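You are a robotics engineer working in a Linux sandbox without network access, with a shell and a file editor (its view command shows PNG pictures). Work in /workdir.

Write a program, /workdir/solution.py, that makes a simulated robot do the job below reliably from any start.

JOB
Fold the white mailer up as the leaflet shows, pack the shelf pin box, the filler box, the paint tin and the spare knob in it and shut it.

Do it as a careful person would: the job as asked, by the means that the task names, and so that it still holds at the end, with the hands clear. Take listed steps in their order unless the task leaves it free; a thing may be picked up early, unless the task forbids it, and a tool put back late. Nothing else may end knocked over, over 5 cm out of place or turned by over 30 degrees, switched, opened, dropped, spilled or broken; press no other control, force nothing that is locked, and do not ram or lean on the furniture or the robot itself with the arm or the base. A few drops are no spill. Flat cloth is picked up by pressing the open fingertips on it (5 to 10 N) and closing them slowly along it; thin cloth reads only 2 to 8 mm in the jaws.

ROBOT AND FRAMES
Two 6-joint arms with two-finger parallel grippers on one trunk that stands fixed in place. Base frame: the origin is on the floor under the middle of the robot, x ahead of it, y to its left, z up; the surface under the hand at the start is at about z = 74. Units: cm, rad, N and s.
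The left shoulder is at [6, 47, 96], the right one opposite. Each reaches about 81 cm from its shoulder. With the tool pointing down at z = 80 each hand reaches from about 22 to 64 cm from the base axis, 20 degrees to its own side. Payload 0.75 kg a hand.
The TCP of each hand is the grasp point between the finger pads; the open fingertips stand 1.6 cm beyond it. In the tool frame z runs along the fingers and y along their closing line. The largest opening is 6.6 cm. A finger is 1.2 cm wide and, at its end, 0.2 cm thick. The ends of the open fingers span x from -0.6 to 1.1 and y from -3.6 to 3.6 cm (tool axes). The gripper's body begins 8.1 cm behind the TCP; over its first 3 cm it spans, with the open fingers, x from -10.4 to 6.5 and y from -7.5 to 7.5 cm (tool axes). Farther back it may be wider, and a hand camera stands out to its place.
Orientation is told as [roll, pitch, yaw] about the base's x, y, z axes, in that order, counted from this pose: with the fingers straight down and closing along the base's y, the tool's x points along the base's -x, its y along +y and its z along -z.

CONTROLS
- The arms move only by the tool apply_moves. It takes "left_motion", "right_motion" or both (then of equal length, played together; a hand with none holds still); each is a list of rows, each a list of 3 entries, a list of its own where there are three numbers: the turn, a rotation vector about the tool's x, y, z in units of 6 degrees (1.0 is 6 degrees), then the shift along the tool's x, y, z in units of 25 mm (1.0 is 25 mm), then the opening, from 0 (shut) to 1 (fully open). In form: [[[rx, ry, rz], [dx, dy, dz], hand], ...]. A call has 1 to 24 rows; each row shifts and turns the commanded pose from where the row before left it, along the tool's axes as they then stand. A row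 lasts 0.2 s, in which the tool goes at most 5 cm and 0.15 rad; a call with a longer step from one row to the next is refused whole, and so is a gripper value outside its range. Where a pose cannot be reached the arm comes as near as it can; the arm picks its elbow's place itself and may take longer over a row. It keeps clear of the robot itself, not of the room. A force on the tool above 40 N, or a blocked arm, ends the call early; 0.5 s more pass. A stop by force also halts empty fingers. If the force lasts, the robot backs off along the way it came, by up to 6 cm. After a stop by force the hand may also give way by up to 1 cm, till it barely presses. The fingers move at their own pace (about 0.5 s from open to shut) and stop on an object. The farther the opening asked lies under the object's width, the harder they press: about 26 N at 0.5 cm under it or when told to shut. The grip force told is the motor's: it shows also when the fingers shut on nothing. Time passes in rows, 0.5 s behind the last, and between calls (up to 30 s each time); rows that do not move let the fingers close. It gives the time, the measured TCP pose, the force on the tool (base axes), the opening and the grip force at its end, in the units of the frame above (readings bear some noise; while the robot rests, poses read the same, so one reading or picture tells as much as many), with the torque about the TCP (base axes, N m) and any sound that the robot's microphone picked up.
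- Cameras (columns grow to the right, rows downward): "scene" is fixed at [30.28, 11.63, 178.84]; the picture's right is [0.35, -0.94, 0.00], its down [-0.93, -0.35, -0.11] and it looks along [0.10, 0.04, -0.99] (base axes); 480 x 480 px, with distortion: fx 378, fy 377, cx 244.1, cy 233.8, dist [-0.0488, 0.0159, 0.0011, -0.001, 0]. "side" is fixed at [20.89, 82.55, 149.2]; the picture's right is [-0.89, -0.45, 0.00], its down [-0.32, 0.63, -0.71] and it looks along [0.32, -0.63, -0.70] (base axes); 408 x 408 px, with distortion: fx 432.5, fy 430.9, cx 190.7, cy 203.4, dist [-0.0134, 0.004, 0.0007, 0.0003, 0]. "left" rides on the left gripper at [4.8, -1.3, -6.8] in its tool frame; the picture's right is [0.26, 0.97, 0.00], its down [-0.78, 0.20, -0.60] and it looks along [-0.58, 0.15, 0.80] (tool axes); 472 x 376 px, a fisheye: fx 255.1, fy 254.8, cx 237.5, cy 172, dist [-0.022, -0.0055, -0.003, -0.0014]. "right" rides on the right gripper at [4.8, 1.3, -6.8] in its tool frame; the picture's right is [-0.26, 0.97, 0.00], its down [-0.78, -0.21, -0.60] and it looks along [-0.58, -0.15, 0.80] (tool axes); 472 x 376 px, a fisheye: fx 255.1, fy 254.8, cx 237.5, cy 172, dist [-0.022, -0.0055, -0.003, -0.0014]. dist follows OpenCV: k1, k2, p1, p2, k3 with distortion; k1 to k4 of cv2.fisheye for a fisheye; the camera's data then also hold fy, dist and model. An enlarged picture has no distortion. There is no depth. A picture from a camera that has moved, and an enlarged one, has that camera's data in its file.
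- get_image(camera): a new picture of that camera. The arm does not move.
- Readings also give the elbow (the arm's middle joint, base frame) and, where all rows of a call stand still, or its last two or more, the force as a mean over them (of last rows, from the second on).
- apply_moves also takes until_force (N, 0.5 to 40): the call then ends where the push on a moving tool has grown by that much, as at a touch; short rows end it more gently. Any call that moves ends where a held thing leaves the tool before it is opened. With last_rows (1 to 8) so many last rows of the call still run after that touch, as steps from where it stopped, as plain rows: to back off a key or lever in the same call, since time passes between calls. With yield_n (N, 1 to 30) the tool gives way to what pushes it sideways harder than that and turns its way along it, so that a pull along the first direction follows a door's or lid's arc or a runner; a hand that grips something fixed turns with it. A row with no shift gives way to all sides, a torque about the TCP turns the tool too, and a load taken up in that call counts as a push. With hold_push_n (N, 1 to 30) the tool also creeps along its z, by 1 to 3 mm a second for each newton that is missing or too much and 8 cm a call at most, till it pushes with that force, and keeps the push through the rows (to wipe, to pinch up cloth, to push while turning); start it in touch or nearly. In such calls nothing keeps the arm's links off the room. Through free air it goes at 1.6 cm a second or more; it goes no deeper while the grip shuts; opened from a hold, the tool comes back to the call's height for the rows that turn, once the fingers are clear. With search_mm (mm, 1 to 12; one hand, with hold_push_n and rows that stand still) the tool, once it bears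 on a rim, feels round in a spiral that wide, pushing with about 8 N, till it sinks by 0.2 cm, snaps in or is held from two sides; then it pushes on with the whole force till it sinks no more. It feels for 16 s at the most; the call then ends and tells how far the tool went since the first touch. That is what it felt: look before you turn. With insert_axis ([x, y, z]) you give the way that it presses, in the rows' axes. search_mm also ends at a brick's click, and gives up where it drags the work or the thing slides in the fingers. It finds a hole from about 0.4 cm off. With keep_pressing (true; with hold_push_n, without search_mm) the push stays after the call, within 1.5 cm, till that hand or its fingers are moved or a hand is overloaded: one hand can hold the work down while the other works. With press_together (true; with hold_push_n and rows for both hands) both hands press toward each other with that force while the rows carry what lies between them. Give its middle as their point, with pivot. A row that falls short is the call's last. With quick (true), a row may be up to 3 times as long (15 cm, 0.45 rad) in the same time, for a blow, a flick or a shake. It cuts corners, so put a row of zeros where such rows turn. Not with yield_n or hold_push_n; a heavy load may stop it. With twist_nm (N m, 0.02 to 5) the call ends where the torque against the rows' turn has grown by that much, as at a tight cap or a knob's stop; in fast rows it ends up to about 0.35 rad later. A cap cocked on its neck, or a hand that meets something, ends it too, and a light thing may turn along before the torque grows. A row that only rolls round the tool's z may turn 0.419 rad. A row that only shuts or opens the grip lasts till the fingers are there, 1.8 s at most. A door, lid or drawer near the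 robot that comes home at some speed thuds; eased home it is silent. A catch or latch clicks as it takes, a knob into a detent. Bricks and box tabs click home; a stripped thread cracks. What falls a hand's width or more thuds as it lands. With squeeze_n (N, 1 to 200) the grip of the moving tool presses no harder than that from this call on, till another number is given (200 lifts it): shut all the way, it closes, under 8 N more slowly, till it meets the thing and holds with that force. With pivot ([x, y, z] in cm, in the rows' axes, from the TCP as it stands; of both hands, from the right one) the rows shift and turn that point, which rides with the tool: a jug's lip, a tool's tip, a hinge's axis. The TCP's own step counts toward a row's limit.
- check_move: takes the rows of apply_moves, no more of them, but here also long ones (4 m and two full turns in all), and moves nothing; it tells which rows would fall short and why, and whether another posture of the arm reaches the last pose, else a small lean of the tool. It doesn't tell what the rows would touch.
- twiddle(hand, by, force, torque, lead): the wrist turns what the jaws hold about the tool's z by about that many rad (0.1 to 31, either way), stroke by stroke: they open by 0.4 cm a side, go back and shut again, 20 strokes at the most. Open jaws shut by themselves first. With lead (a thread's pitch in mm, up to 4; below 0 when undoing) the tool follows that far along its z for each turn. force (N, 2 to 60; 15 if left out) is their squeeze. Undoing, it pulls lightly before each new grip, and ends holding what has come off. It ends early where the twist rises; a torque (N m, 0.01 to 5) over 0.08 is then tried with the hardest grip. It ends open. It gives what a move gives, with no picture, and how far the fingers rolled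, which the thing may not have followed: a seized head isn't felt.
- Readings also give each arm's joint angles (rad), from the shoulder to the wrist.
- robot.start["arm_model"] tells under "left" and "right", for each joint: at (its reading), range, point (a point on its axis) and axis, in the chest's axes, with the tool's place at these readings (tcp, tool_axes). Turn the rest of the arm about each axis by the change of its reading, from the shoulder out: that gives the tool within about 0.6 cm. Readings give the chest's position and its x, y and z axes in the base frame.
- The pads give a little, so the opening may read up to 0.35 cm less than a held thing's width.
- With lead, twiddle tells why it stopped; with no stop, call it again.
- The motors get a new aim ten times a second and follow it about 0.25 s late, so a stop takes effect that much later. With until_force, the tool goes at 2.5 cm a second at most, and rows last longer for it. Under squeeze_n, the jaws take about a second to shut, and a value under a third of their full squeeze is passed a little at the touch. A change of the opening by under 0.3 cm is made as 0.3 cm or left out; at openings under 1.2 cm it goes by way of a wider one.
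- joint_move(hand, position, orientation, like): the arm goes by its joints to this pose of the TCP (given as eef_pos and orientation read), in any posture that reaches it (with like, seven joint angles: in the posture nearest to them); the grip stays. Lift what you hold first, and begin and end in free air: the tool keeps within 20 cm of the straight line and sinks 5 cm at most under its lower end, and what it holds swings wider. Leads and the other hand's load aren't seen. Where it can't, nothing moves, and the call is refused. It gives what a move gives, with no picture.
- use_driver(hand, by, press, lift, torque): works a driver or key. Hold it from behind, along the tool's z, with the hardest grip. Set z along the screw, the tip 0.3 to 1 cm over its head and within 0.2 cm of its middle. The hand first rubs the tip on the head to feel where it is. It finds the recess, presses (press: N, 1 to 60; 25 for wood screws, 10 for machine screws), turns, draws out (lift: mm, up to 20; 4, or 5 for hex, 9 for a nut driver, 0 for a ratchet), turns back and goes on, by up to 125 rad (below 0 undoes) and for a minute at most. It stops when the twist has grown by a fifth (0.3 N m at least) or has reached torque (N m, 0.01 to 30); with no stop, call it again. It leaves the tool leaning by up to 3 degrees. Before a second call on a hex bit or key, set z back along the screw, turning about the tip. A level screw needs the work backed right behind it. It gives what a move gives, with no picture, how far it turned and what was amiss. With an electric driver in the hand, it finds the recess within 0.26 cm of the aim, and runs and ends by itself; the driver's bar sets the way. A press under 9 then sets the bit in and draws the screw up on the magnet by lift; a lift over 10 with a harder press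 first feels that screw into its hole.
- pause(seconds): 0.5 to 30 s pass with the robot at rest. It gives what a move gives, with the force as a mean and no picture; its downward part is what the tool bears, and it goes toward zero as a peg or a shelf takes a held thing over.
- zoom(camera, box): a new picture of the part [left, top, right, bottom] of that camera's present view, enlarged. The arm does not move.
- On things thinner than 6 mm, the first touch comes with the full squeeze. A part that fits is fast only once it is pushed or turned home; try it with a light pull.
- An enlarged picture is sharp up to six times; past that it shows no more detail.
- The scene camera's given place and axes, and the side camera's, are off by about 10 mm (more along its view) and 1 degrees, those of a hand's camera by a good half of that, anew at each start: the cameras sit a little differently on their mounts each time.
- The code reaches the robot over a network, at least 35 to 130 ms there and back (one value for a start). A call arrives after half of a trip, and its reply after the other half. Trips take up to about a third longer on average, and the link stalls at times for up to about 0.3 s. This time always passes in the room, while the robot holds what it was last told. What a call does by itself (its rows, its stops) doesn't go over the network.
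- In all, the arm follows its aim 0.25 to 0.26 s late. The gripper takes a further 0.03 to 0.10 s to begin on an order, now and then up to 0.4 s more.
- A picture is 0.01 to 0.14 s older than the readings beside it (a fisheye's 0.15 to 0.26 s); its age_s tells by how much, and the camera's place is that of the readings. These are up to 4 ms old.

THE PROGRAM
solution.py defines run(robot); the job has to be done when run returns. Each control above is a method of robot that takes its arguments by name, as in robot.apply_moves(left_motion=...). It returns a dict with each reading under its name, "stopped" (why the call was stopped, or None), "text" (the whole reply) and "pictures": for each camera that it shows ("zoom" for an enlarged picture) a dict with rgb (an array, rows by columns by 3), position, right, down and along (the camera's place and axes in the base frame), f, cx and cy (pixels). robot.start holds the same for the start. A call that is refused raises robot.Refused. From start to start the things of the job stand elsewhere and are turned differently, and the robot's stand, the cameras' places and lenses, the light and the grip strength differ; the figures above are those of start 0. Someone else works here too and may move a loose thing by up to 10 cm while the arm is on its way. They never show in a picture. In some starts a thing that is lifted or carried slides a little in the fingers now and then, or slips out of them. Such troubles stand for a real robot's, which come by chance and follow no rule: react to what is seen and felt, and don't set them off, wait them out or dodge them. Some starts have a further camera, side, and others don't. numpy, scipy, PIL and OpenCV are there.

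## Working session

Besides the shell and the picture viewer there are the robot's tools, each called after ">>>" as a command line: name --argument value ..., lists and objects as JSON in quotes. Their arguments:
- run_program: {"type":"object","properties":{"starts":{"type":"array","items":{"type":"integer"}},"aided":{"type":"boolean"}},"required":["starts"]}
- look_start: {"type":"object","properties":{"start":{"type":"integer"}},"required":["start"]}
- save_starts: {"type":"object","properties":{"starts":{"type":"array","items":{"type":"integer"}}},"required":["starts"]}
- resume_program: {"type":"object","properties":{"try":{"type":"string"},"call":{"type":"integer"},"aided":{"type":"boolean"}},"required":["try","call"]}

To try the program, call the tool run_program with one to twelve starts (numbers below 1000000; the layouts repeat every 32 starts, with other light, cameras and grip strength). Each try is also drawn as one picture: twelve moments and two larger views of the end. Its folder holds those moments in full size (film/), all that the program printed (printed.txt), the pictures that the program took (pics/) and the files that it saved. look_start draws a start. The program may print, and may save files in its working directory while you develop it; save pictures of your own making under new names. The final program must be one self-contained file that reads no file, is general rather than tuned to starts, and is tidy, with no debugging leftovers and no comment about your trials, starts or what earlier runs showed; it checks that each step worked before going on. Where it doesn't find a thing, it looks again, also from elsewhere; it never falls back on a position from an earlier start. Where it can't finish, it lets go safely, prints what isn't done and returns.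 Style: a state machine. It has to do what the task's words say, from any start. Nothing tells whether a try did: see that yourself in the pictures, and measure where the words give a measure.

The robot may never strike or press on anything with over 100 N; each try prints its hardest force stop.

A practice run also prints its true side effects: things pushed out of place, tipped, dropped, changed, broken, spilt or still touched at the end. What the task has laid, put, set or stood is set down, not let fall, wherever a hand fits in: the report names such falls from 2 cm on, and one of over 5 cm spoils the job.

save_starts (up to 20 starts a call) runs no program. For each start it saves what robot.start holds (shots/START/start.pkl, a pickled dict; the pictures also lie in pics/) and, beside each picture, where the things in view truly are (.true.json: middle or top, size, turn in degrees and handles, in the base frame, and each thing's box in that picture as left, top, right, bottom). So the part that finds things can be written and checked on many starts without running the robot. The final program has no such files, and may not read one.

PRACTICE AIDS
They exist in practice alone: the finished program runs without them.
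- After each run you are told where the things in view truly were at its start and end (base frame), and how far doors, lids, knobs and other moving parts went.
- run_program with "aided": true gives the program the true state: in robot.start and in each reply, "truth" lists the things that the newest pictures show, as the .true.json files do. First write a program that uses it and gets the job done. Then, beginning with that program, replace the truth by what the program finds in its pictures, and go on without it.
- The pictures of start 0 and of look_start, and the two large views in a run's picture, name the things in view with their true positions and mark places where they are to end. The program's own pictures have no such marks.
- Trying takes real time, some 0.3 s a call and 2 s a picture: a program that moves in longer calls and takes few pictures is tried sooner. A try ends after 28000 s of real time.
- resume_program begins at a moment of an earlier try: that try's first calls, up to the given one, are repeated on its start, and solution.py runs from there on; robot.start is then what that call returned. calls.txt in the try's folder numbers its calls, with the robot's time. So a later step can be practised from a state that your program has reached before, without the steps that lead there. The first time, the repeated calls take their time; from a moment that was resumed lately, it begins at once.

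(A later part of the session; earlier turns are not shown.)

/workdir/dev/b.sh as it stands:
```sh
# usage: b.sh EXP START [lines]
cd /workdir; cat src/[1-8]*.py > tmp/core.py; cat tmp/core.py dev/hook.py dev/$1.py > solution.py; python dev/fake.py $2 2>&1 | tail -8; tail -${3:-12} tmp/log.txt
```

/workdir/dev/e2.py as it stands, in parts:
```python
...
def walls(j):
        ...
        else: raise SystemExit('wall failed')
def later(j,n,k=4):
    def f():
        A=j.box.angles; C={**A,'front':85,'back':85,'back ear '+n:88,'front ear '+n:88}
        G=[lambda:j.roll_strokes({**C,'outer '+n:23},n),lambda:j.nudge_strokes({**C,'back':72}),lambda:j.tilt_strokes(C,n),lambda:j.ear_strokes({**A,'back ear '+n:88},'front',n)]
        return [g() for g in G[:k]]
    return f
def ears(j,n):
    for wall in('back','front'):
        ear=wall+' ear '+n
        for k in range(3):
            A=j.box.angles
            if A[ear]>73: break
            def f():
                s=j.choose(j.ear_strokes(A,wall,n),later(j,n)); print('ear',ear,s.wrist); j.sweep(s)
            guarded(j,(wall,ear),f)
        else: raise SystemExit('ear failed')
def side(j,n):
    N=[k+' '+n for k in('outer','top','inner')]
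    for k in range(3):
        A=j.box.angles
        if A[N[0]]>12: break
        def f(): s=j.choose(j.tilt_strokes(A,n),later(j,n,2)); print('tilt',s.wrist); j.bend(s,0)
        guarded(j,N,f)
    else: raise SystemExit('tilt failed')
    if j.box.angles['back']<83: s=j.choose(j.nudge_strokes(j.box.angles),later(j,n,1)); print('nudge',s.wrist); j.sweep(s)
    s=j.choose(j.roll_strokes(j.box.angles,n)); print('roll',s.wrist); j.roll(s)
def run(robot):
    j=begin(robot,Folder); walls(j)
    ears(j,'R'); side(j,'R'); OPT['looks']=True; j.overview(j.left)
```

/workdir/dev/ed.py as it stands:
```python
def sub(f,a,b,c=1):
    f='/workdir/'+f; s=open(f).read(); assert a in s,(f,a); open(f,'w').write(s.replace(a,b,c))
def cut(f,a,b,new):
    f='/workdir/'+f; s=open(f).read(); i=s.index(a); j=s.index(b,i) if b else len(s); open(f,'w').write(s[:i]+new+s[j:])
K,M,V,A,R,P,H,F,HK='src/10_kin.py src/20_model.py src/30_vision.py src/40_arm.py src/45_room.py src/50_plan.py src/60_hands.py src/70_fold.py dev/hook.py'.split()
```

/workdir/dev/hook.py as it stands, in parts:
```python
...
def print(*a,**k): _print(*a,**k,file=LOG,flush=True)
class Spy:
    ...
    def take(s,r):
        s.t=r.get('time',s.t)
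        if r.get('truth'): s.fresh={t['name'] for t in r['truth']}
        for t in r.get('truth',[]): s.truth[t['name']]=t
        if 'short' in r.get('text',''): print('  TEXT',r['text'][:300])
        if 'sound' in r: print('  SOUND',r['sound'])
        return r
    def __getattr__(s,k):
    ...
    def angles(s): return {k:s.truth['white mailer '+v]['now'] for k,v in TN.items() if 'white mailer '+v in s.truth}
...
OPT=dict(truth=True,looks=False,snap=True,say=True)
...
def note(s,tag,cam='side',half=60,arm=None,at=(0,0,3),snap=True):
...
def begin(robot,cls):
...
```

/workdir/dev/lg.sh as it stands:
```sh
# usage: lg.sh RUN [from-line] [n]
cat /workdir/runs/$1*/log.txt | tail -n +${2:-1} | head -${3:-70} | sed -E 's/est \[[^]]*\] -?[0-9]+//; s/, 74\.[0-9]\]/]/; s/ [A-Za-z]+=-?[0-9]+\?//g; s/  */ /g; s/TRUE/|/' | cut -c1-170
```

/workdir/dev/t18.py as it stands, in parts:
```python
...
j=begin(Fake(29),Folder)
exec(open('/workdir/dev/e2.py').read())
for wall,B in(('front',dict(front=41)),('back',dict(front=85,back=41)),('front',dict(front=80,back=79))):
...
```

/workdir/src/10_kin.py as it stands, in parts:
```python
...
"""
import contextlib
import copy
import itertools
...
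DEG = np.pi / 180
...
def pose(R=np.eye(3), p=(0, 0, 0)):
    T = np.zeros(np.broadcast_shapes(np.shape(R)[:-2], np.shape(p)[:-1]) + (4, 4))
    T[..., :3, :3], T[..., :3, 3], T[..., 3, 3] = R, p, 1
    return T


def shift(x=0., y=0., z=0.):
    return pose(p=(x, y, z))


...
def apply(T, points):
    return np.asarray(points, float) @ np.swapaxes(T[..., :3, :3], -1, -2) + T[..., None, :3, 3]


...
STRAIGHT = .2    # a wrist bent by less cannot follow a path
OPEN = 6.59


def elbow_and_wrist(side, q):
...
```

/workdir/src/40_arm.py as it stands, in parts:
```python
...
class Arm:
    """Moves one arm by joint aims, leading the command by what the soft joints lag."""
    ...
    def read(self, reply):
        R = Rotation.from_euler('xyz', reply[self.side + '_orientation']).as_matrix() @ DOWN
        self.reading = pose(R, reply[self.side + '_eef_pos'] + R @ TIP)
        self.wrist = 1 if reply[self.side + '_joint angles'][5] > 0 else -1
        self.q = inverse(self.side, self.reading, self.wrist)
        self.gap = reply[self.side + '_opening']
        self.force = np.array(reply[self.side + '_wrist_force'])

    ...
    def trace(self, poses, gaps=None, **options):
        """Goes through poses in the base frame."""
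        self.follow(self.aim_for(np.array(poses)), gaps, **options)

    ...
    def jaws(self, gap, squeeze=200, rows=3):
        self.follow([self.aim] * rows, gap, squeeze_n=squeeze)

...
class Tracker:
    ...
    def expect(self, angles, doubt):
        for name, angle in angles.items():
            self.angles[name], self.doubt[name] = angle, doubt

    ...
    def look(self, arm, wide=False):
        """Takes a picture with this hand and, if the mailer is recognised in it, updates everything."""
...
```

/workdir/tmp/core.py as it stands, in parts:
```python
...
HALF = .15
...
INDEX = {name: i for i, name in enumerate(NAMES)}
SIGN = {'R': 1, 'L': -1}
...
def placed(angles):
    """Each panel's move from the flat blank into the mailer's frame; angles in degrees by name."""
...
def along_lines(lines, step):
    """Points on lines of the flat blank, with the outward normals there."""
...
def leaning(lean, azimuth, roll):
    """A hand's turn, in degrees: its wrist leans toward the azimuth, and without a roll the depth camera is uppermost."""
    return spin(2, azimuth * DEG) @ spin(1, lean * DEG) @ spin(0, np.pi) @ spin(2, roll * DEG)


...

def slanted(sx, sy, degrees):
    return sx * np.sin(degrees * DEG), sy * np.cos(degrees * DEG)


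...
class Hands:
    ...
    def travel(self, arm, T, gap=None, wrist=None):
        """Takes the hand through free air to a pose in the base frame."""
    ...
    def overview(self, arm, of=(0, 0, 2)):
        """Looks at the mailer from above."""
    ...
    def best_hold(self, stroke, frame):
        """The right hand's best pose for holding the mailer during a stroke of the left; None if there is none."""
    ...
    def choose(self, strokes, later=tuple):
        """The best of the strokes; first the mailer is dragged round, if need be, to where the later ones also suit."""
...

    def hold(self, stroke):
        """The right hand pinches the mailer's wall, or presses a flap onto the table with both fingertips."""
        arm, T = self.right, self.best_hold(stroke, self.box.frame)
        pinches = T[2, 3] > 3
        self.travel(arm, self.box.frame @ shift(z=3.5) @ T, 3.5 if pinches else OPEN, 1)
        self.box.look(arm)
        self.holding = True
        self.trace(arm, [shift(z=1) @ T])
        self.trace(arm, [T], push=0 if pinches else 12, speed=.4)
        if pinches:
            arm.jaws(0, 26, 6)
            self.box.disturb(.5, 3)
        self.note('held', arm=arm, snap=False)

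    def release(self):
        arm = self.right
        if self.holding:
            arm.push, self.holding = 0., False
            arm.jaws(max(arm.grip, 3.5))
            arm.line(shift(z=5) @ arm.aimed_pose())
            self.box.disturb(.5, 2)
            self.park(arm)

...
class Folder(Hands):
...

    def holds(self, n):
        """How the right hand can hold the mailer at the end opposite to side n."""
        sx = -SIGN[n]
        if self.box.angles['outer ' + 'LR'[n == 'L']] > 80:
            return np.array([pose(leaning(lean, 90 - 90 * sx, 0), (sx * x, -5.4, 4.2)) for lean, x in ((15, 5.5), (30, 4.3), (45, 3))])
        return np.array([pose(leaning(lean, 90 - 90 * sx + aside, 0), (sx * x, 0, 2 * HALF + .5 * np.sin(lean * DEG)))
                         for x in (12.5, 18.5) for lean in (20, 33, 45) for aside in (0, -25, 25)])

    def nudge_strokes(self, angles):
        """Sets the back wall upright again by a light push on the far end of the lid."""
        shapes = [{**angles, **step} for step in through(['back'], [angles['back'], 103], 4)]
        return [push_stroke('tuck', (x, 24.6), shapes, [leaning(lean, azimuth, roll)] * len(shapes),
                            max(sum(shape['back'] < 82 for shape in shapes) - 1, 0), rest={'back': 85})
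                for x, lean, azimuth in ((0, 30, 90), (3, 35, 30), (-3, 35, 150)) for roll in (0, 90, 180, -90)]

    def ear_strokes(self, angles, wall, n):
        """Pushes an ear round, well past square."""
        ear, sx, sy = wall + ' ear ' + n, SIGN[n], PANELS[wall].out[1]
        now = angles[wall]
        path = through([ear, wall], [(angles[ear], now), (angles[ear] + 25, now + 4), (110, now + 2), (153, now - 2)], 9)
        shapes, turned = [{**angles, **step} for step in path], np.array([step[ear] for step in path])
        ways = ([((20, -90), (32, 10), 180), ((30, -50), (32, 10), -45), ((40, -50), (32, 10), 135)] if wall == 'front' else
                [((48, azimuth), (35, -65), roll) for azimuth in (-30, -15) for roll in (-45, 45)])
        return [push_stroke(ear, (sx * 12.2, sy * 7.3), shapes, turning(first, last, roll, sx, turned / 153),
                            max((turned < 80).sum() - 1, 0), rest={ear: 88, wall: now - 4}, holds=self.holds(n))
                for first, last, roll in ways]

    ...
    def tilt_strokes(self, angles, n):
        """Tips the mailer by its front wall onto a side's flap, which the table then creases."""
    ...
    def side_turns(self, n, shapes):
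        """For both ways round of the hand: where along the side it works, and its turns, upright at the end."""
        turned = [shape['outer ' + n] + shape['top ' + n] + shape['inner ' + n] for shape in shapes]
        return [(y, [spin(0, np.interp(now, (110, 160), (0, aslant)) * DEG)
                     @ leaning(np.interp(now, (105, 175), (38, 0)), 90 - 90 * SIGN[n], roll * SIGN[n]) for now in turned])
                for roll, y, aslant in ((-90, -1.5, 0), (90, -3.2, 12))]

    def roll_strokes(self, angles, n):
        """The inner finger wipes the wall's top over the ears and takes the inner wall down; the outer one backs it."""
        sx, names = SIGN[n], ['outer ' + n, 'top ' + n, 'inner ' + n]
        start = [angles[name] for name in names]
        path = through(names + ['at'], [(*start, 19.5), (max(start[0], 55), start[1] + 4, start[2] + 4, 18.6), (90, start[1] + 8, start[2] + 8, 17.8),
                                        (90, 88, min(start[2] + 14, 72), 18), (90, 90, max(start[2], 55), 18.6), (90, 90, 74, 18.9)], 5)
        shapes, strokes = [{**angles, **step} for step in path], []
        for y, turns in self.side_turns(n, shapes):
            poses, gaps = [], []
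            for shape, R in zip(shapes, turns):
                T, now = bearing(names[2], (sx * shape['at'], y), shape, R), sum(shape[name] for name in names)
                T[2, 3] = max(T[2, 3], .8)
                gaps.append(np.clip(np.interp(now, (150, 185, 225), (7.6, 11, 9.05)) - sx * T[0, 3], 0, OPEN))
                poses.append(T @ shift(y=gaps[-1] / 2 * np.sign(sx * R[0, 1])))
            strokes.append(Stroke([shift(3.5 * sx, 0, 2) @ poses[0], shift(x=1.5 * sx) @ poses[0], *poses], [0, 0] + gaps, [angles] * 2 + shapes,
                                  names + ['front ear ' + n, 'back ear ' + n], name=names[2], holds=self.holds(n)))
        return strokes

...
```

>>> resume_program --try "044_start29" --call 426 --aided true

```text
start 29: the program crashed; ended at 841 s after 27 calls; force stops 1, the hardest at 42 N; side effects: spares right inner is still touched; spares left inner is still touched; picture: runs/047_start29/film.png
truly, at the start (base frame, cm): white mailer middle [46.4, 25.6, 74.1], turned -66.0 degrees; shelf pin box middle [46.0, -19.1, 75.4], turned 152.0 degrees; white mailer inside top [46.8, 25.8, 74.3], turned -66.0 degrees; filler box middle [39.9, -14.3, 75.3], turned -125.0 degrees; paint tin middle [51.1, -10.9, 75.5], turned 148.0 degrees; spare knob middle [44.9, -6.6, 75.5], turned 148.0 degrees; white mailer front wall middle [38.9, 22.2, 74.1], turned to 0.0 degrees (shut 90.0, open 0.0); white mailer right front ear middle [43.4, 12.3, 74.1], turned to -0.0 degrees (shut 90.0, open 0.0); white mailer right outer wall middle [51.3, 14.9, 74.1], turned to -0.0 degrees (shut 90.0, open 0.0); white mailer left front ear middle [34.5, 32.1, 74.1], turned to -0.0 degrees (shut 90.0, open 0.0); white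 mailer right wall top middle [52.6, 11.9, 74.1], turned to 0.0 degrees (shut 90.0, open 0.0); white mailer left outer wall middle [41.6, 36.3, 74.1], turned to -0.0 degrees (shut 90.0, open 0.0); white mailer back wall middle [54.0, 29.0, 74.1], turned to -0.0 degrees (shut 90.0, open 0.0); white mailer right inner wall middle [53.9, 9.0, 74.1], turned to 0.0 degrees (shut 90.0, open 0.0); white mailer right back ear middle [58.3, 19.1, 74.1], turned to 0.0 degrees (shut 90.0, open 0.0); shallow blue tray middle [45.4, -13.0, 74.7], turned 148.0 degrees
truly, at the end (base frame, cm): white mailer middle [41.8, 21.6, 74.1], turned 70.0 degrees; shelf pin box middle [46.0, -19.1, 75.4], turned 152.0 degrees; white mailer inside top [41.5, 21.7, 74.3], turned 70.0 degrees; filler box middle [39.9, -14.3, 75.3], turned -125.0 degrees; paint tin middle [51.1, -10.9, 75.5], turned 148.0 degrees; spare knob middle [44.9, -6.6, 75.5], turned 148.0 degrees; white mailer left inner wall middle [35.7, 4.5, 74.1], turned to 0.1 degrees (shut 90.0, open 0.0); white mailer right wall top middle [44.3, 28.4, 79.9], turned to 67.1 degrees (shut 90.0, open 0.0); white mailer right inner wall middle [43.2, 25.4, 79.5], turned to 18.9 degrees (shut 90.0, open 0.0); white mailer left wall top middle [36.8, 7.5, 74.2], turned to -0.1 degrees (shut 90.0, open 0.0); white mailer right front ear middle [48.8, 26.4, 77.4], turned to 134.2 degrees (shut 90.0, open 0.0); white mailer right outer wall middle [44.6, 29.3, 77.0], turned to 102.7 degrees (shut 90.0, open 0.0); white mailer left outer wall middle [37.9, 10.5, 74.2], turned to 0.0 degrees (shut 90.0, open 0.0); white mailer right back ear middle [39.6, 29.6, 77.3], turned to 135.4 degrees (shut 90.0, open 0.0); white mailer front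 wall middle [48.0, 19.4, 76.8], turned to 66.9 degrees (shut 90.0, open 0.0); white mailer left front ear middle [44.1, 9.3, 76.8], turned to 4.9 degrees (shut 90.0, open 0.0)
truly, parts that move: white mailer front wall turns from 90 (shut) to 0 (open) degrees: 0 at the start, 0 to 81.4 on the way, 66.9 at the end; white mailer right front ear turns from 90 (shut) to 0 (open) degrees: -0 at the start, -0 to 140.3 on the way, 134.2 at the end; white mailer right outer wall turns from 90 (shut) to 0 (open) degrees: -0 at the start, -0 to 102.7 on the way, 102.7 at the end; white mailer left front ear turns from 90 (shut) to 0 (open) degrees: -0 at the start, -0 to 4.9 on the way, 4.9 at the end; white mailer right wall top turns from 90 (shut) to 0 (open) degrees: 0 at the start, 0 to 67.1 on the way, 67.1 at the end; white mailer left outer wall turns from 90 (shut) to 0 (open) degrees: -0 at the start, -0 to 3.2 on the way, 0 at the end; white mailer back wall turns from 90 (shut) to 0 (open) degrees: -0 at the start, -0 to 77.8 on the way, 77.8 at the end; white mailer right inner wall turns from 90 (shut) to 0 (open) degrees: 0 at the start, 0 to 18.9 on the way, 18.9 at the end
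Traceback (most recent call last):
  File "solution.py", line 1617, in run
    j.trace(arm,s.poses[part],s.gaps[part],speed=.7); j.note('roll')
    ~~~~~~~^^^^^^^^^^^^^^^^^^^^^^^^^^^^^^^^^^^^^^^^^
  File "solution.py", line 1093, in trace
    arm.trace(self.box.frame @ np.array(poses), gaps, **options)
    ~~~~~~~~~^^^^^^^^^^^^^^^^^^^^^^^^^^^^^^^^^^^^^^^^^^^^^^^^^^^
  File "solution.py", line 689, in trace
    self.follow(self.aim_for(np.array(poses)), gaps, **options)
    ~~~~~~~~~~~^^^^^^^^^^^^^^^^^^^^^^^^^^^^^^^^^^^^^^^^^^^^^^^^
  File "solution.py", line 660, in follow
    self.play(targets, options)
    ~~~~~~~~~^^^^^^^^^^^^^^^^^^
  File "solution.py", line 683, in play
    raise (Slipped if 'left the tool' in why else Trouble)(why)
<run_path>.Trouble: stopped in row 13 (left hand): the force on the tool passed its limit at 42 N (the readings are from after the stop); the commanded pose is now the measured one
```

```bash
cd /workdir
python - <<'EOF'
exec(open('/workdir/dev/ed.py').read())
sub(K,"import contextlib\n","")
cut(H,"    def hold(self, stroke):","    def release(self):",'''    def hold(self, stroke):
        """The right hand's open fingers press on a flap, on a closed side or on two ears, by which they also right the walls."""
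        arm, T = self.right, self.best_hold(stroke, self.box.frame)
        self.travel(arm, self.box.frame @ shift(z=3.5) @ T, OPEN, 1)
        self.box.look(arm)
        self.holding = True
        n = 'LR'[int(T[0, 3] > 0)]
        if T[2, 3] < 3 or self.box.angles['outer ' + n] > 80:
            self.trace(arm, [shift(z=1) @ T])
            self.trace(arm, [T], push=12, speed=.4)
        else:
            poses, gaps = righting(self.box.angles, n, T)
            self.trace(arm, [shift(z=1) @ poses[0]])
            self.trace(arm, poses[:1], push=7, speed=.3)
            self.note('landed', arm=arm)
            self.trace(arm, poses, gaps, push=np.linspace(7, 11, len(gaps)))
            self.box.expect({'front': 91, 'back': 91, 'front ear ' + n: 90, 'back ear ' + n: 90}, 5)
        self.note('held', arm=arm)

''')
sub(H,"            arm.jaws(max(arm.grip, 3.5))\n","")
sub(H,'''def slanted(sx, sy, degrees):''','''def righting(angles, n, T):
    """Poses and gaps by which fingers that lie on the top edges of a side's ears draw the walls upright."""
    tracks = []
    for wall, sy in (('front', -1), ('back', 1)):
        edge = along_lines([np.array([(8.6, 11.04), (11.05, 10.86), (13.54, 9.44)]) * [SIGN[n], sy]], .1)[0]
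        edges = np.array([apply(placed({**angles, wall: angle})[INDEX[wall + ' ear ' + n]], edge)
                          for angle in np.linspace(angles[wall], 97, 9)])
        tracks.append(edges[:, np.argmax(edges[0, :, 2] - 3 * np.maximum(abs(sy * edges[0, :, 1] - 3.9) - .4, 0))])
    middle, apart = np.mean(tracks, 0), tracks[1][:, 1] - tracks[0][:, 1]
    middle[:, 1] -= middle[0, 1]
    return pose(T[:3, :3], middle - T[:3, :3] @ FLANK), OPEN + apart - apart[0]


def slanted(sx, sy, degrees):''')
sub(K,"OPEN = 6.59\n","OPEN = 6.59\nFLANK = np.array([.9, 0, -2])    # where the fingers' sides lie on an edge\n")
cut(F,"    def holds(self, n):","    def nudge_strokes",'''    def holds(self, n, high=False):
        """How the right hand can hold the mailer at the end opposite to side n: by the flap or, high, by the top."""
        sx = -SIGN[n]
        if high:
            turns = [leaning(lean, 90 - 90 * sx, 0) for lean in (60, 52, 68)]
            return np.array([pose(R, (sx * 8.49, 0, 6.1) - R @ FLANK) for R in turns])
        return np.array([pose(leaning(lean, 90 - 90 * sx + aside, 0), (sx * x, 0, 2 * HALF + .5 * np.sin(lean * DEG)))
                         for x in (12.5, 18.5) for lean in (20, 33, 45) for aside in (0, -25, 25)])

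''')
cut(F,"    def nudge_strokes","    def ear_strokes","")
sub(F,"name=names[2], holds=self.holds(n)))","name=names[2], holds=self.holds(n, True)))")
sub(F,'''        start = [angles[name] for name in names]
''','''        angles = {**angles, 'front': 91, 'back': 91}
        start = [angles[name] for name in names]
''')
sub(F,"((-90, -1.5, 0), (90, -3.2, 12))","((-90, -1.9, 0), (90, -3.2, 15))")
sub(HK,"        if 'sound' in r: print('  SOUND',r['sound'])\n","        for w in re.findall(r'(?im)^.*(?:sound|click|heard|thud).*$',r.get('text','')): print('  SOUND',s.n,w[:150])\n")
cut('dev/e2.py',"def later(j","def ears(",'''def later(j,n,k=3):
    def f():
        A=j.box.angles; C={**A,'front':85,'back':85,'back ear '+n:88,'front ear '+n:88}
        G=[lambda:j.roll_strokes({**C,'outer '+n:23},n),lambda:j.tilt_strokes(C,n),lambda:j.ear_strokes({**A,'back ear '+n:88},'front',n)]
        return [g() for g in G[:k]]
    return f
''')
sub('dev/e2.py',"later(j,n,2)","later(j,n,1)")
cut('dev/e2.py',"    if j.box.angles['back']<83","    s=j.choose(j.roll","")
cut('dev/e2.py',"def run(robot)",None,'''def run(robot):
    j=begin(robot,Folder)
    ears(j,'L'); side(j,'L'); OPT['looks']=True; j.release(); j.overview(j.left)
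''')
EOF
NOW='{"front wall":74,"back wall":72,"right front ear":93,"right back ear":88,"left front ear":5}' AT='[42.2,29.9,71]' sh dev/b.sh e2 29 30
```

```text
FAKE ok 74 calls 115.8000000000011
begin TRUE [42.2, 29.9, 74.1] 71 F=74 B=72 feL=5 feR=93 beR=88
drag by front to [  42.   22. -120.]
ear back ear L 1
ear front ear L 1
tilt 1
drag by front to [  42.   20. -110.]
roll 1
```

>>> resume_program --try "044_start29" --call 392 --aided true

```text
start 29: the program ran to its end; ended at 950 s after 114 calls; force stops 0; side effects: none; picture: runs/048_start29/film.png
truly, at the start (base frame, cm): white mailer middle [46.4, 25.6, 74.1], turned -66.0 degrees; shelf pin box middle [46.0, -19.1, 75.4], turned 152.0 degrees; white mailer inside top [46.8, 25.8, 74.3], turned -66.0 degrees; filler box middle [39.9, -14.3, 75.3], turned -125.0 degrees; paint tin middle [51.1, -10.9, 75.5], turned 148.0 degrees; spare knob middle [44.9, -6.6, 75.5], turned 148.0 degrees; white mailer front wall middle [38.9, 22.2, 74.1], turned to 0.0 degrees (shut 90.0, open 0.0); white mailer right front ear middle [43.4, 12.3, 74.1], turned to -0.0 degrees (shut 90.0, open 0.0); white mailer right outer wall middle [51.3, 14.9, 74.1], turned to -0.0 degrees (shut 90.0, open 0.0); white mailer left front ear middle [34.5, 32.1, 74.1], turned to -0.0 degrees (shut 90.0, open 0.0); white mailer right wall top middle [52.6, 11.9, 74.1], turned to 0.0 degrees (shut 90.0, open 0.0); white mailer left outer wall middle [41.6, 36.3, 74.1], turned to -0.0 degrees (shut 90.0, open 0.0); white mailer back wall middle [54.0, 29.0, 74.1], turned to -0.0 degrees (shut 90.0, open 0.0); white mailer right inner wall middle [53.9, 9.0, 74.1], turned to 0.0 degrees (shut 90.0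, open 0.0); white mailer right back ear middle [58.3, 19.1, 74.1], turned to 0.0 degrees (shut 90.0, open 0.0); shallow blue tray middle [45.4, -13.0, 74.7], turned 148.0 degrees
truly, at the end (base frame, cm): white mailer middle [41.9, 20.0, 74.1], turned -108.0 degrees; shelf pin box middle [46.0, -19.1, 75.4], turned 152.0 degrees; white mailer inside top [42.3, 19.9, 74.3], turned -108.0 degrees; filler box middle [39.9, -14.3, 75.3], turned -125.0 degrees; paint tin middle [51.1, -10.9, 75.5], turned 148.0 degrees; spare knob middle [44.9, -6.6, 75.5], turned 148.0 degrees; white mailer left inner wall middle [45.1, 29.7, 80.9], turned to 63.5 degrees (shut 90.0, open 0.0); white mailer left front ear middle [41.3, 29.1, 77.2], turned to 92.5 degrees (shut 90.0, open 0.0); white mailer left wall top middle [45.8, 31.9, 79.0], turned to 32.7 degrees (shut 90.0, open 0.0); white mailer left lid wing middle [52.8, 26.8, 84.9], turned to 1.2 degrees (shut 90.0, open 0.0); white mailer front wall middle [36.4, 21.9, 77.0], turned to 82.7 degrees (shut 90.0, open 0.0); white mailer lid middle [49.7, 17.4, 84.8], turned to -0.8 degrees (shut 90.0, open 0.0); white mailer tuck flap middle [51.7, 16.8, 92.3], turned to -0.0 degrees (shut 90.0, open 0.0); white mailer left outer wall middle [45.2, 30.2, 76.4], turned to 51.0 degrees (shut 90.0, open 0.0); white mailer left back ear middle [48.2, 27.0, 77.4], turned to 88.3 degrees (shut 90.0, open 0.0); white mailer back wall middle [47.7, 18.1, 77.0], turned to 75.2 degrees (shut 90.0, open 0.0)
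truly, parts that move: white mailer front wall turns from 90 (shut) to 0 (open) degrees: 0 at the start, 0 to 138.5 on the way, 82.7 at the end; white mailer right front ear turns from 90 (shut) to 0 (open) degrees: -0 at the start, -1.4 to 158.1 on the way, 92.7 at the end; white mailer right outer wall turns from 90 (shut) to 0 (open) degrees: -0 at the start, -0 to 1.5 on the way, 0.7 at the end; white mailer left front ear turns from 90 (shut) to 0 (open) degrees: -0 at the start, -5.3 to 157.9 on the way, 92.5 at the end; white mailer right wall top turns from 90 (shut) to 0 (open) degrees: 0 at the start, -0.1 to 0 on the way, -0 at the end; white mailer left outer wall turns from 90 (shut) to 0 (open) degrees: -0 at the start, -0 to 90.5 on the way, 51 at the end; white mailer back wall turns from 90 (shut) to 0 (open) degrees: -0 at the start, -0 to 138.1 on the way, 75.2 at the end; white mailer right inner wall turns from 90 (shut) to 0 (open) degrees: 0 at the start, 0 to 0.1 on the way, 0 at the end
```

```bash
cd /workdir && sh dev/lg.sh 048 0 90
```

```text
begin | [42.2, 29.9] 71 feL=5 beL=5 feR=93 beR=88
 look12l FAIL 0.21/57 F=0 B=0 | [42.1, 29.6] 72 F=74 B=72 feL=5 beL=5 feR=93 beR=88
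 with truth True 0.77
drag by front to [ 44. 28. -120.]
 look14l 0.78/33 | [42.1, 29.6] 72 F=74 B=72 feL=5 beL=5 feR=93 beR=88
 look21l 0.86/82 | [43.6, 28.4] -120 F=73 B=72 feL=5 beL=5 feR=92 beR=88
ear back ear L 1
 look28r 0.64/119 | [43.6, 28.4] -120 beL=5 feR=92 beR=88
 held@31 gap 6.60 Fz 20 | [43.6, 28.4] -120 beL=5 feR=92 beR=88
 look32l 0.90/91 | [43.6, 28.4] -120 beL=5 feR=92 beR=88
 peak@35 gap 0.00 Fz 3 | [43.6, 28.4] -120 B=65 feL=5 beL=155
 look37l 0.87/147 | [43.6, 28.4] -120 feL=5 beL=91 beR=88
ear front ear L 1
 look40l 0.84/84 | [43.6, 28.4] -120 F=73 feL=5 feR=92 beR=88
 peak@43 gap 0.00 Fz -3 | [43.7, 28.4] -120 F=73 feL=158 beL=91 feR=92 beR=88
 look45l 0.85/92 | [43.7, 28.4] -120 feL=92 beL=91 feR=92 beR=88
tilt 1
 look51l 0.82/118 | [43.6, 28.3] -120 F=73 B=65 feL=92 beL=91 feR=92 beR=88
 pinched@54 gap 0.20 Fz 5 | [43.7, 28.3] -120 F=90 B=66 feL=92 beL=91 feR=92 beR=88
 peak@57 gap 0.20 Fz 6 | [45.4, 31.1, 80.8] -121 tilt 49 F=90 B=66 feL=92 beL=90 oL=49 feR=92 beR=88
 look61l 0.77/97 | [43.6, 28.3] -120 F=83 B=66 feL=92 beL=90 oL=25 feR=92 beR=88
drag by front to [ 42. 20. -110.]
 look64l 0.69/43 | [43.6, 28.3] -120 F=83 B=66 feL=92 beL=90 oL=25 feR=92 beR=88
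 look70l 0.73/63 | [41.8, 20.0] -111 F=81 B=67 feL=92 beL=90 oL=24 feR=92 beR=88
roll 1
 look78r FAIL 0.45/71 | [41.8, 20.0] -111 F=81 B=67 feR=92 beR=88
 with truth False 0.45
 landed@81 gap 6.57 Fz 12 | [41.8, 20.0] -111 F=81 B=67 feR=98 beR=90
 held@83 gap 2.16 Fz 21 | [42.3, 20.0] -111 F=93 B=73 feR=98 beR=88
 look84l FAIL 0.32/35 B=91 feR=90 | [42.3, 20.0] -111 F=93 B=73 feR=99 beR=88
 with truth True 0.77
 roll 38/3/2@86 gap 0.00 Fz -5 | [42.3, 20.0] -111 F=93 B=73 feL=92 oL=38 tL=3 iL=3 feR=99 beR=88
 roll 64/6/6@88 gap 0.00 Fz -4 | [42.3, 20.0] -111 F=93 feL=92 beL=90 oL=62 tL=7 iL=6 feR=99 beR=88
 roll 90/9/8@90 gap 0.00 Fz -3 | [42.3, 20.0] -111 F=93 feL=92 beL=90 oL=90 tL=7 iL=5 feR=99 beR=88
 roll 90/39/11@92 gap 0.82 Fz 0 | [42.3, 20.0] -111 F=93 feL=92 beL=93 oL=90 tL=32 iL=12 feR=99 beR=88
 roll 90/68/13@94 gap 4.09 Fz 5 | [42.3, 20.0] -111 F=93 feL=92 beL=98 oL=90 tL=62 iL=14 feR=99 beR=88
 roll 90/88/24@96 gap 4.88 Fz 7 | [42.3, 20.0] -111 F=92 feL=92 beL=95 oL=89 tL=62 iL=45 feR=100 beR=88
 roll 90/90/50@98 gap 3.17 Fz 9 | [42.3, 20.0] -111 F=92 feL=93 beL=95 oL=90 tL=52 iL=83 feR=100 beR=88
 roll 90/90/74@100 gap 2.76 Fz 14 | [42.3, 20.0] -111 F=92 feL=93 beL=93 oL=90 tL=46 iL=101 feR=100 beR=88
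 squeezed@103 gap 2.19 Fz 2 | [42.3, 20.0] -111 F=92 feL=92 beL=89 oL=89 tL=42 iL=112 feR=100 beR=88
 pushed@105 gap 2.09 Fz 8 | [42.3, 20.0] -111 F=92 feL=92 beL=89 oL=89 tL=42 iL=113 feR=100 beR=88
 look108l FAIL 0.52/66 oL=90 tL=90 iL=90 | [42.2, 20.1] -110 tilt 1 F=93 feL=92 beL=88 oL=51 tL=33 iL=64 feR=101 beR=88
 with truth True 0.66
 look114l FAIL 0.51/109 F=93 | [41.9, 20.0] -108 F=83 B=75 feL=92 beL=88 oL=51 tL=33 iL=64
 with truth True 0.61
```

View /workdir/runs/048_start29/m.png

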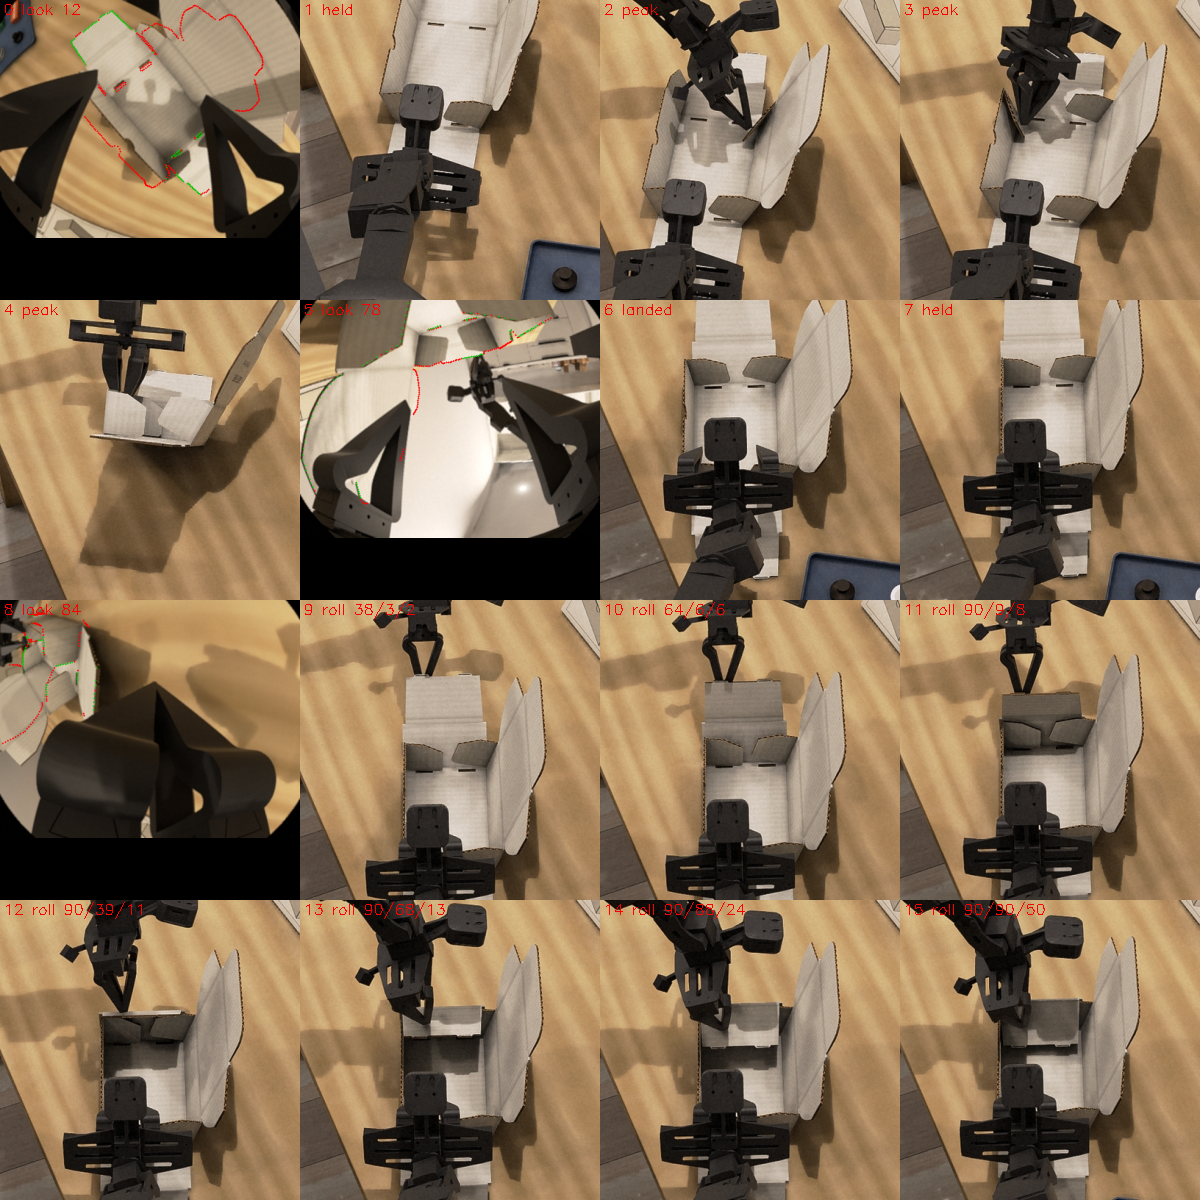

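```bash
cd /workdir
cat src/30_vision.py dev/vl.py; ls -la runs/*/looks.pkl | awk '{print $5,$9}'
```

```text
# ---------------------------------------------------------------- pictures

def lens(picture, points):
    """The pixels of points given in the camera's axes."""
    x, y, z = np.moveaxis(points, -1, 0)
    model, k = picture.get('model'), picture.get('dist')
    if model == 'fisheye':
        r = np.hypot(x, y) + 1e-9
        t = np.minimum(np.arctan2(r, z), 1.45)
        scale = t * np.polyval([k[3], k[2], k[1], k[0], 1], t * t) / r
        u, v = x * scale, y * scale
    else:
        u, v = x / np.maximum(z, 1e-3), y / np.maximum(z, 1e-3)
        if k is not None:
            r2 = np.minimum(u * u + v * v, 2)
            scale = np.polyval([k[4], k[1], k[0], 1], r2)
            u, v = (u * scale + 2 * k[2] * u * v + k[3] * (r2 + 2 * u * u),
                    v * scale + k[2] * (r2 + 2 * v * v) + 2 * k[3] * u * v)
    return np.stack([picture['cx'] + picture['f'] * u, picture['cy'] + picture.get('fy', picture['f']) * v], -1)


def camera_pose(data):
    u, _, vt = np.linalg.svd(np.c_[data['right'], data['down'], data['along']])
    return pose(u @ vt, data['position'])


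def project(picture, camera, points):
    return lens(picture, (points - camera[:3, 3]) @ camera[:3, :3])


def sample(image, pixels):
    flat = pixels.reshape(-1, 2).astype(np.float32)
    padded = np.vstack([flat, np.zeros((512 - len(flat) % 512, 2), np.float32)]).reshape(-1, 512, 2)
    values = cv2.remap(image, padded, None, cv2.INTER_LINEAR, borderMode=cv2.BORDER_REPLICATE)
    return values.reshape(-1, *image.shape[2:])[:len(flat)].reshape(*pixels.shape[:-1], *image.shape[2:])


def disc(size):
    return cv2.getStructuringElement(cv2.MORPH_ELLIPSE, (size, size))


def clear_of_robot(rgb):
    """1 where the picture shows neither the black robot nor its own border."""
    bright = rgb.max(2)
    dark = (bright < .3 * np.percentile(bright, 90)).astype(np.uint8)
    clear = 1 - cv2.dilate(cv2.morphologyEx(dark, cv2.MORPH_OPEN, disc(11)), disc(9))
    clear[:3] = clear[-3:] = clear[:, :3] = clear[:, -3:] = 0
    return clear.astype(np.float32)


def across(pixels, along, outward):
    """Unit normals of lines in the picture, pointing to the outward side."""
    n = unit((along - pixels)[:, ::-1] * [1, -1])
    return n * np.where(((outward - pixels) * n).sum(1) < 0, -1, 1)[:, None]


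def brightness_falls(image, clear, pixels, normals, reach):
    """The best fall in brightness along each normal: its offset in pixels and its strength."""
    s = np.arange(-reach - 1.5, reach + 1.6, .5)
    line = pixels[:, None] + s[:, None] * normals[:, None]
    values = sample(image, line)
    fall, s = values[:, :-4] - values[:, 4:], s[2:-2]
    strength = fall / (values[:, :-4] + 12) * (sample(clear, line[:, 2:-2]) > .99)
    peak = (fall[:, 1:-1] >= fall[:, :-2]) & (fall[:, 1:-1] > fall[:, 2:])
    score = np.where(peak, np.minimum(strength[:, 1:-1], .35) * np.exp(-.5 * (s[1:-1] / reach) ** 2), 0)
    i, row = score.argmax(1) + 1, np.arange(len(pixels))
    a, b, c = fall[row, i - 1], fall[row, i], fall[row, i + 1]
    return s[i] + .25 * np.clip((a - c) / (a - 2 * b + c - 1e-6), -1, 1), np.where(score.max(1) > 0, strength[row, i], 0)


def robust_step(J, misfit, weight, scale, z):
    """A step of robust least squares for values z with a unit prior; gives the new z and its covariance."""
    step = np.zeros(len(z))
    for _ in range(3):
        w = weight / (1 + ((misfit - J @ step) / scale) ** 2) ** 2 / scale ** 2
        H = (J.T * w) @ J + np.eye(len(z))
        step = np.linalg.solve(H, (J.T * w) @ misfit - z)
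    return z + step, np.linalg.inv(H)


def find_mount(picture, side, gap):
    """A hand camera's pose in its hand's frame, from the outline of the open fingers."""
    s = 1 if side == 'left' else -1
    nominal = camera_pose(dict(position=np.array([4.8, -1.3 * s, -6.8]) - TIP, right=[.26 * s, .97, 0],
                               down=[-.78, .205 * s, -.6], along=[-.58, .15 * s, .8]))
    lines = [((-.34, 0, 0), (.34, 0, 0), (0, -1, 0)), ((-.557, .019, -.2), (-2.593, .576, -6), (-1, -1, 0)),
             ((.571, .382, -.4), (1.243, 1.714, -3.6), (1, 0, .3))]
    points, along, outward = (np.vstack(part) for part in zip(*[
        (np.linspace(a, b, 12) * [1, y, 1] + [0, y * gap / 2, 0], np.tile(np.subtract(b, a) * [1, y, 1], (12, 1)),
         np.tile(np.multiply(n, [1, y, 1]), (12, 1))) for y in (1, -1) for a, b, n in lines]))
    image = picture['rgb'].max(2).astype(np.float32)
    spread = np.r_[[.6] * 3, [.6 * DEG] * 3]

    def see(z, where=points):
        return project(picture, nudged(nominal, z * spread), where)

    z = np.zeros(6)
    normals = -across(see(z), see(z, points + .01 * along), see(z, points + .01 * outward))
    grid = np.stack(np.meshgrid(*[np.arange(-1.8, 1.81, .2)] * 3), -1).reshape(-1, 3)
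    pixels = project(picture, nominal, points - grid[:, None])
    level = np.log(cv2.GaussianBlur(image, (0, 0), 1.5) + 15)
    contrast = np.minimum(sample(level, pixels - 4 * normals) - sample(level, pixels + 4 * normals), .8)
    z[:3] = grid[contrast.sum(1).argmax()] / spread[:3]
    for reach in (8, 8, 5, 5, 3, 3):
        pixels = see(z)
        offset, strength = brightness_falls(image, np.ones_like(image), pixels, normals, reach)
        J = np.stack([((see(z + e) - pixels) * normals).sum(1) / .01 for e in .01 * np.eye(6)], 1)
        z, _ = robust_step(J, offset, strength > .2, max(.6, reach / 2 - 1), z)
    return nudged(nominal, z * spread)


# ---------------------------------------------------------------- the mailer in a picture

def edge_points():
    parts = [along_lines(p.cuts, .35) for p in PANELS.values()]
    return (np.vstack([p[0] for p in parts]), np.vstack([p[1] for p in parts]),
            np.repeat(np.arange(len(parts)), [len(p[0]) for p in parts]))


EDGE, EDGE_NORMAL, EDGE_OWNER = edge_points()


def ray_hits(moves, eye, points):
    """Where along the rays from the eye (0) through the points (1) each panel is met; inf where it is not."""
    hits = np.full((len(NAMES), len(points)), np.inf)
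    for i, panel in enumerate(PANELS.values()):
        R, p = moves[i, :3, :3], moves[i, :3, 3]
        start, ray = (eye - p) @ R, (points - eye) @ R
        for z in (0, 2 * HALF):
            t = (z - start[2]) / (ray[:, 2] + 1e-12)
            met = within(panel.outline, start[:2] + t[:, None] * ray[:, :2]) & (t > 0)
            hits[i] = np.where(met, np.minimum(hits[i], t), hits[i])
    return hits


class EdgeFit:
    """Fits the mailer's cut edges to a picture.

    Its values z, each with a unit prior, are the mailer's slide and turn on the table,
    the camera's shift and its turn about a pivot, and the creases' angles.
    """

    def __init__(self, picture, camera, pivot, angles, spread):
        self.picture, self.camera, self.pivot, self.angles, self.spread = picture, camera, pivot, angles, spread
        self.image = cv2.GaussianBlur(picture['rgb'][..., 2].astype(np.float32), (0, 0), .6)
        self.level = np.log(cv2.GaussianBlur(self.image, (0, 0), 2.5) + 15)
        self.clear = clear_of_robot(picture['rgb'])

    def state(self, z):
        """The move that corrects the camera's pose in the mailer's frame, and the angles."""
        x = z * self.spread
        move = pose(spin(2, x[2]), [x[0], x[1], 0]) @ pose(p=x[3:6]) @ about(self.pivot, x[6:9])
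        return move, {name: self.angles[name] + d / DEG for name, d in zip(NAMES[1:], x[9:])}

    def view(self, z):
        """The edge points in sight: their pixels, normals, weights, and how the pixels move with z."""
        move, angles = self.state(z)
        camera, moves = move @ self.camera, placed(angles)
        eye, up = camera[:3, 3], moves[EDGE_OWNER, :3, 2]
        points = moved(moves, EDGE, EDGE_OWNER)
        facing = (unit(eye - points) * up).sum(1)
        points += up * HALF * np.sign(facing)[:, None]
        hits = ray_hits(moves, eye, points)
        hits[EDGE_OWNER, np.arange(len(points))] = np.inf
        pixels = project(self.picture, camera, points)
        seen = (hits.min(0) > .995) & (abs(facing) > .12) & (sample(self.clear, pixels) > .99)
        outward = np.einsum('nij,nj->ni', moves[EDGE_OWNER, :3, :3], EDGE_NORMAL)
        seen &= unit(points - eye) @ camera[:3, 2] > .15
        seen &= np.isinf(hits.min(0)) | ((unit(eye - points) * outward).sum(1) > .2)    # over card, only the dark cut shows
        points, pixels, owner, outward = points[seen], pixels[seen], EDGE_OWNER[seen], outward[seen]
        slope = np.stack([project(self.picture, camera, points + .01 * e) - pixels for e in np.eye(3)], -1) / .01
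        along = np.einsum('nij,nj->ni', slope, np.cross(up[seen], outward))
        normals = across(pixels, pixels + along, pixels + np.einsum('nij,nj->ni', slope, outward))
        pivot = apply(move, [self.pivot])[0]
        flow = [0 * points - EX, 0 * points - EY, np.cross(points, EZ)]
        flow += [0 * points - move[:3, i] for i in range(3)] + [np.cross(points - pivot, move[:3, i]) for i in range(3)]
        for i, panel in enumerate(PANELS.values()):
            if i:
                arm = points - apply(moves[i], [panel.crease])
                flow.append(np.cross(moves[i, :3, :3] @ panel.axis, arm) * CARRIED[i, owner, None])
        J = np.einsum('nij,knj->nik', slope, np.array(flow)) * self.spread
        return pixels, normals, np.clip(np.linalg.norm(along, axis=1) * .35 / 4, 0, 1), J, owner

    def guesses(self, z0):
        """The best of many random values around z0, judged by the contrast across the edges."""
        pixels, normals, weight, J, _ = self.view(z0)
        if len(pixels) < 20:
            return []
        every = slice(None, None, len(pixels) // 250 + 1)
        pixels, normals, weight, J = pixels[every], normals[every], weight[every] * every.step, J[every]
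        rng = np.random.default_rng(0)
        Z = rng.normal(size=(3000, len(z0))) * 1.2 - z0
        for k in range(4):
            at = pixels + np.moveaxis(J @ Z.T, -1, 0)
            contrast = np.clip(sample(self.level, at - 4 * normals) - sample(self.level, at + 4 * normals), 0, .6)
            score = contrast * sample(self.clear, at) @ weight - .15 * ((Z + z0) ** 2).sum(1)
            best = Z[np.argsort(-score)[:25]]
            Z = np.vstack([best, np.repeat(best, 40, 0) + rng.normal(size=(1000, len(z0))) * .4 / (k + 1)])
        return [z0 + best[i] for i in (0, 10, 24)]

    def refine(self, z):
        for reach in (12, 8, 5, 5, 3, 3, 2, 2):
            pixels, normals, weight, J, owner = self.view(z)
            if len(pixels) < 20:
                return None
            offset, strength = brightness_falls(self.image, self.clear, pixels, normals, reach)
            found = weight * np.clip((strength - .06) / .12, 0, 1)
            z, covariance = robust_step(np.einsum('ni,nik->nk', normals, J), offset, found / 4, max(.7, reach / 2.5), z)
        good = found * np.exp(-offset ** 2)
        return dict(z=z, covariance=covariance * np.outer(self.spread, self.spread), pixels=pixels, good=good, weight=weight, owner=owner,
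                    share=good.sum() / weight.sum(), score=good.sum() - .3 * weight.sum() - .5 * z @ z)

    def solve(self):
        start = np.zeros(len(self.spread))
        fits = [fit for fit in map(self.refine, [start] + self.guesses(start)) if fit]
        return max(fits, key=lambda fit: fit['score'], default=None)
import pickle,sys
exec(open('/workdir/tmp/core.py').read())
np.set_printoptions(precision=2,suppress=True,linewidth=200)
def load(run):
    import glob; f=open(glob.glob('/workdir/runs/%s*/looks.pkl'%run)[0],'rb'); out=[]
    while True:
        try: out.append(pickle.load(f))
        except EOFError: return out
9083969 runs/040_start29/looks.pkl
5343274 runs/041_start29/looks.pkl
22442722 runs/042_start29/looks.pkl
10152574 runs/043_start29/looks.pkl
11755389 runs/044_start29/looks.pkl
1602920 runs/045_start29/looks.pkl
1602986 runs/046_start29/looks.pkl
1602986 runs/047_start29/looks.pkl
8549344 runs/048_start29/looks.pkl
```

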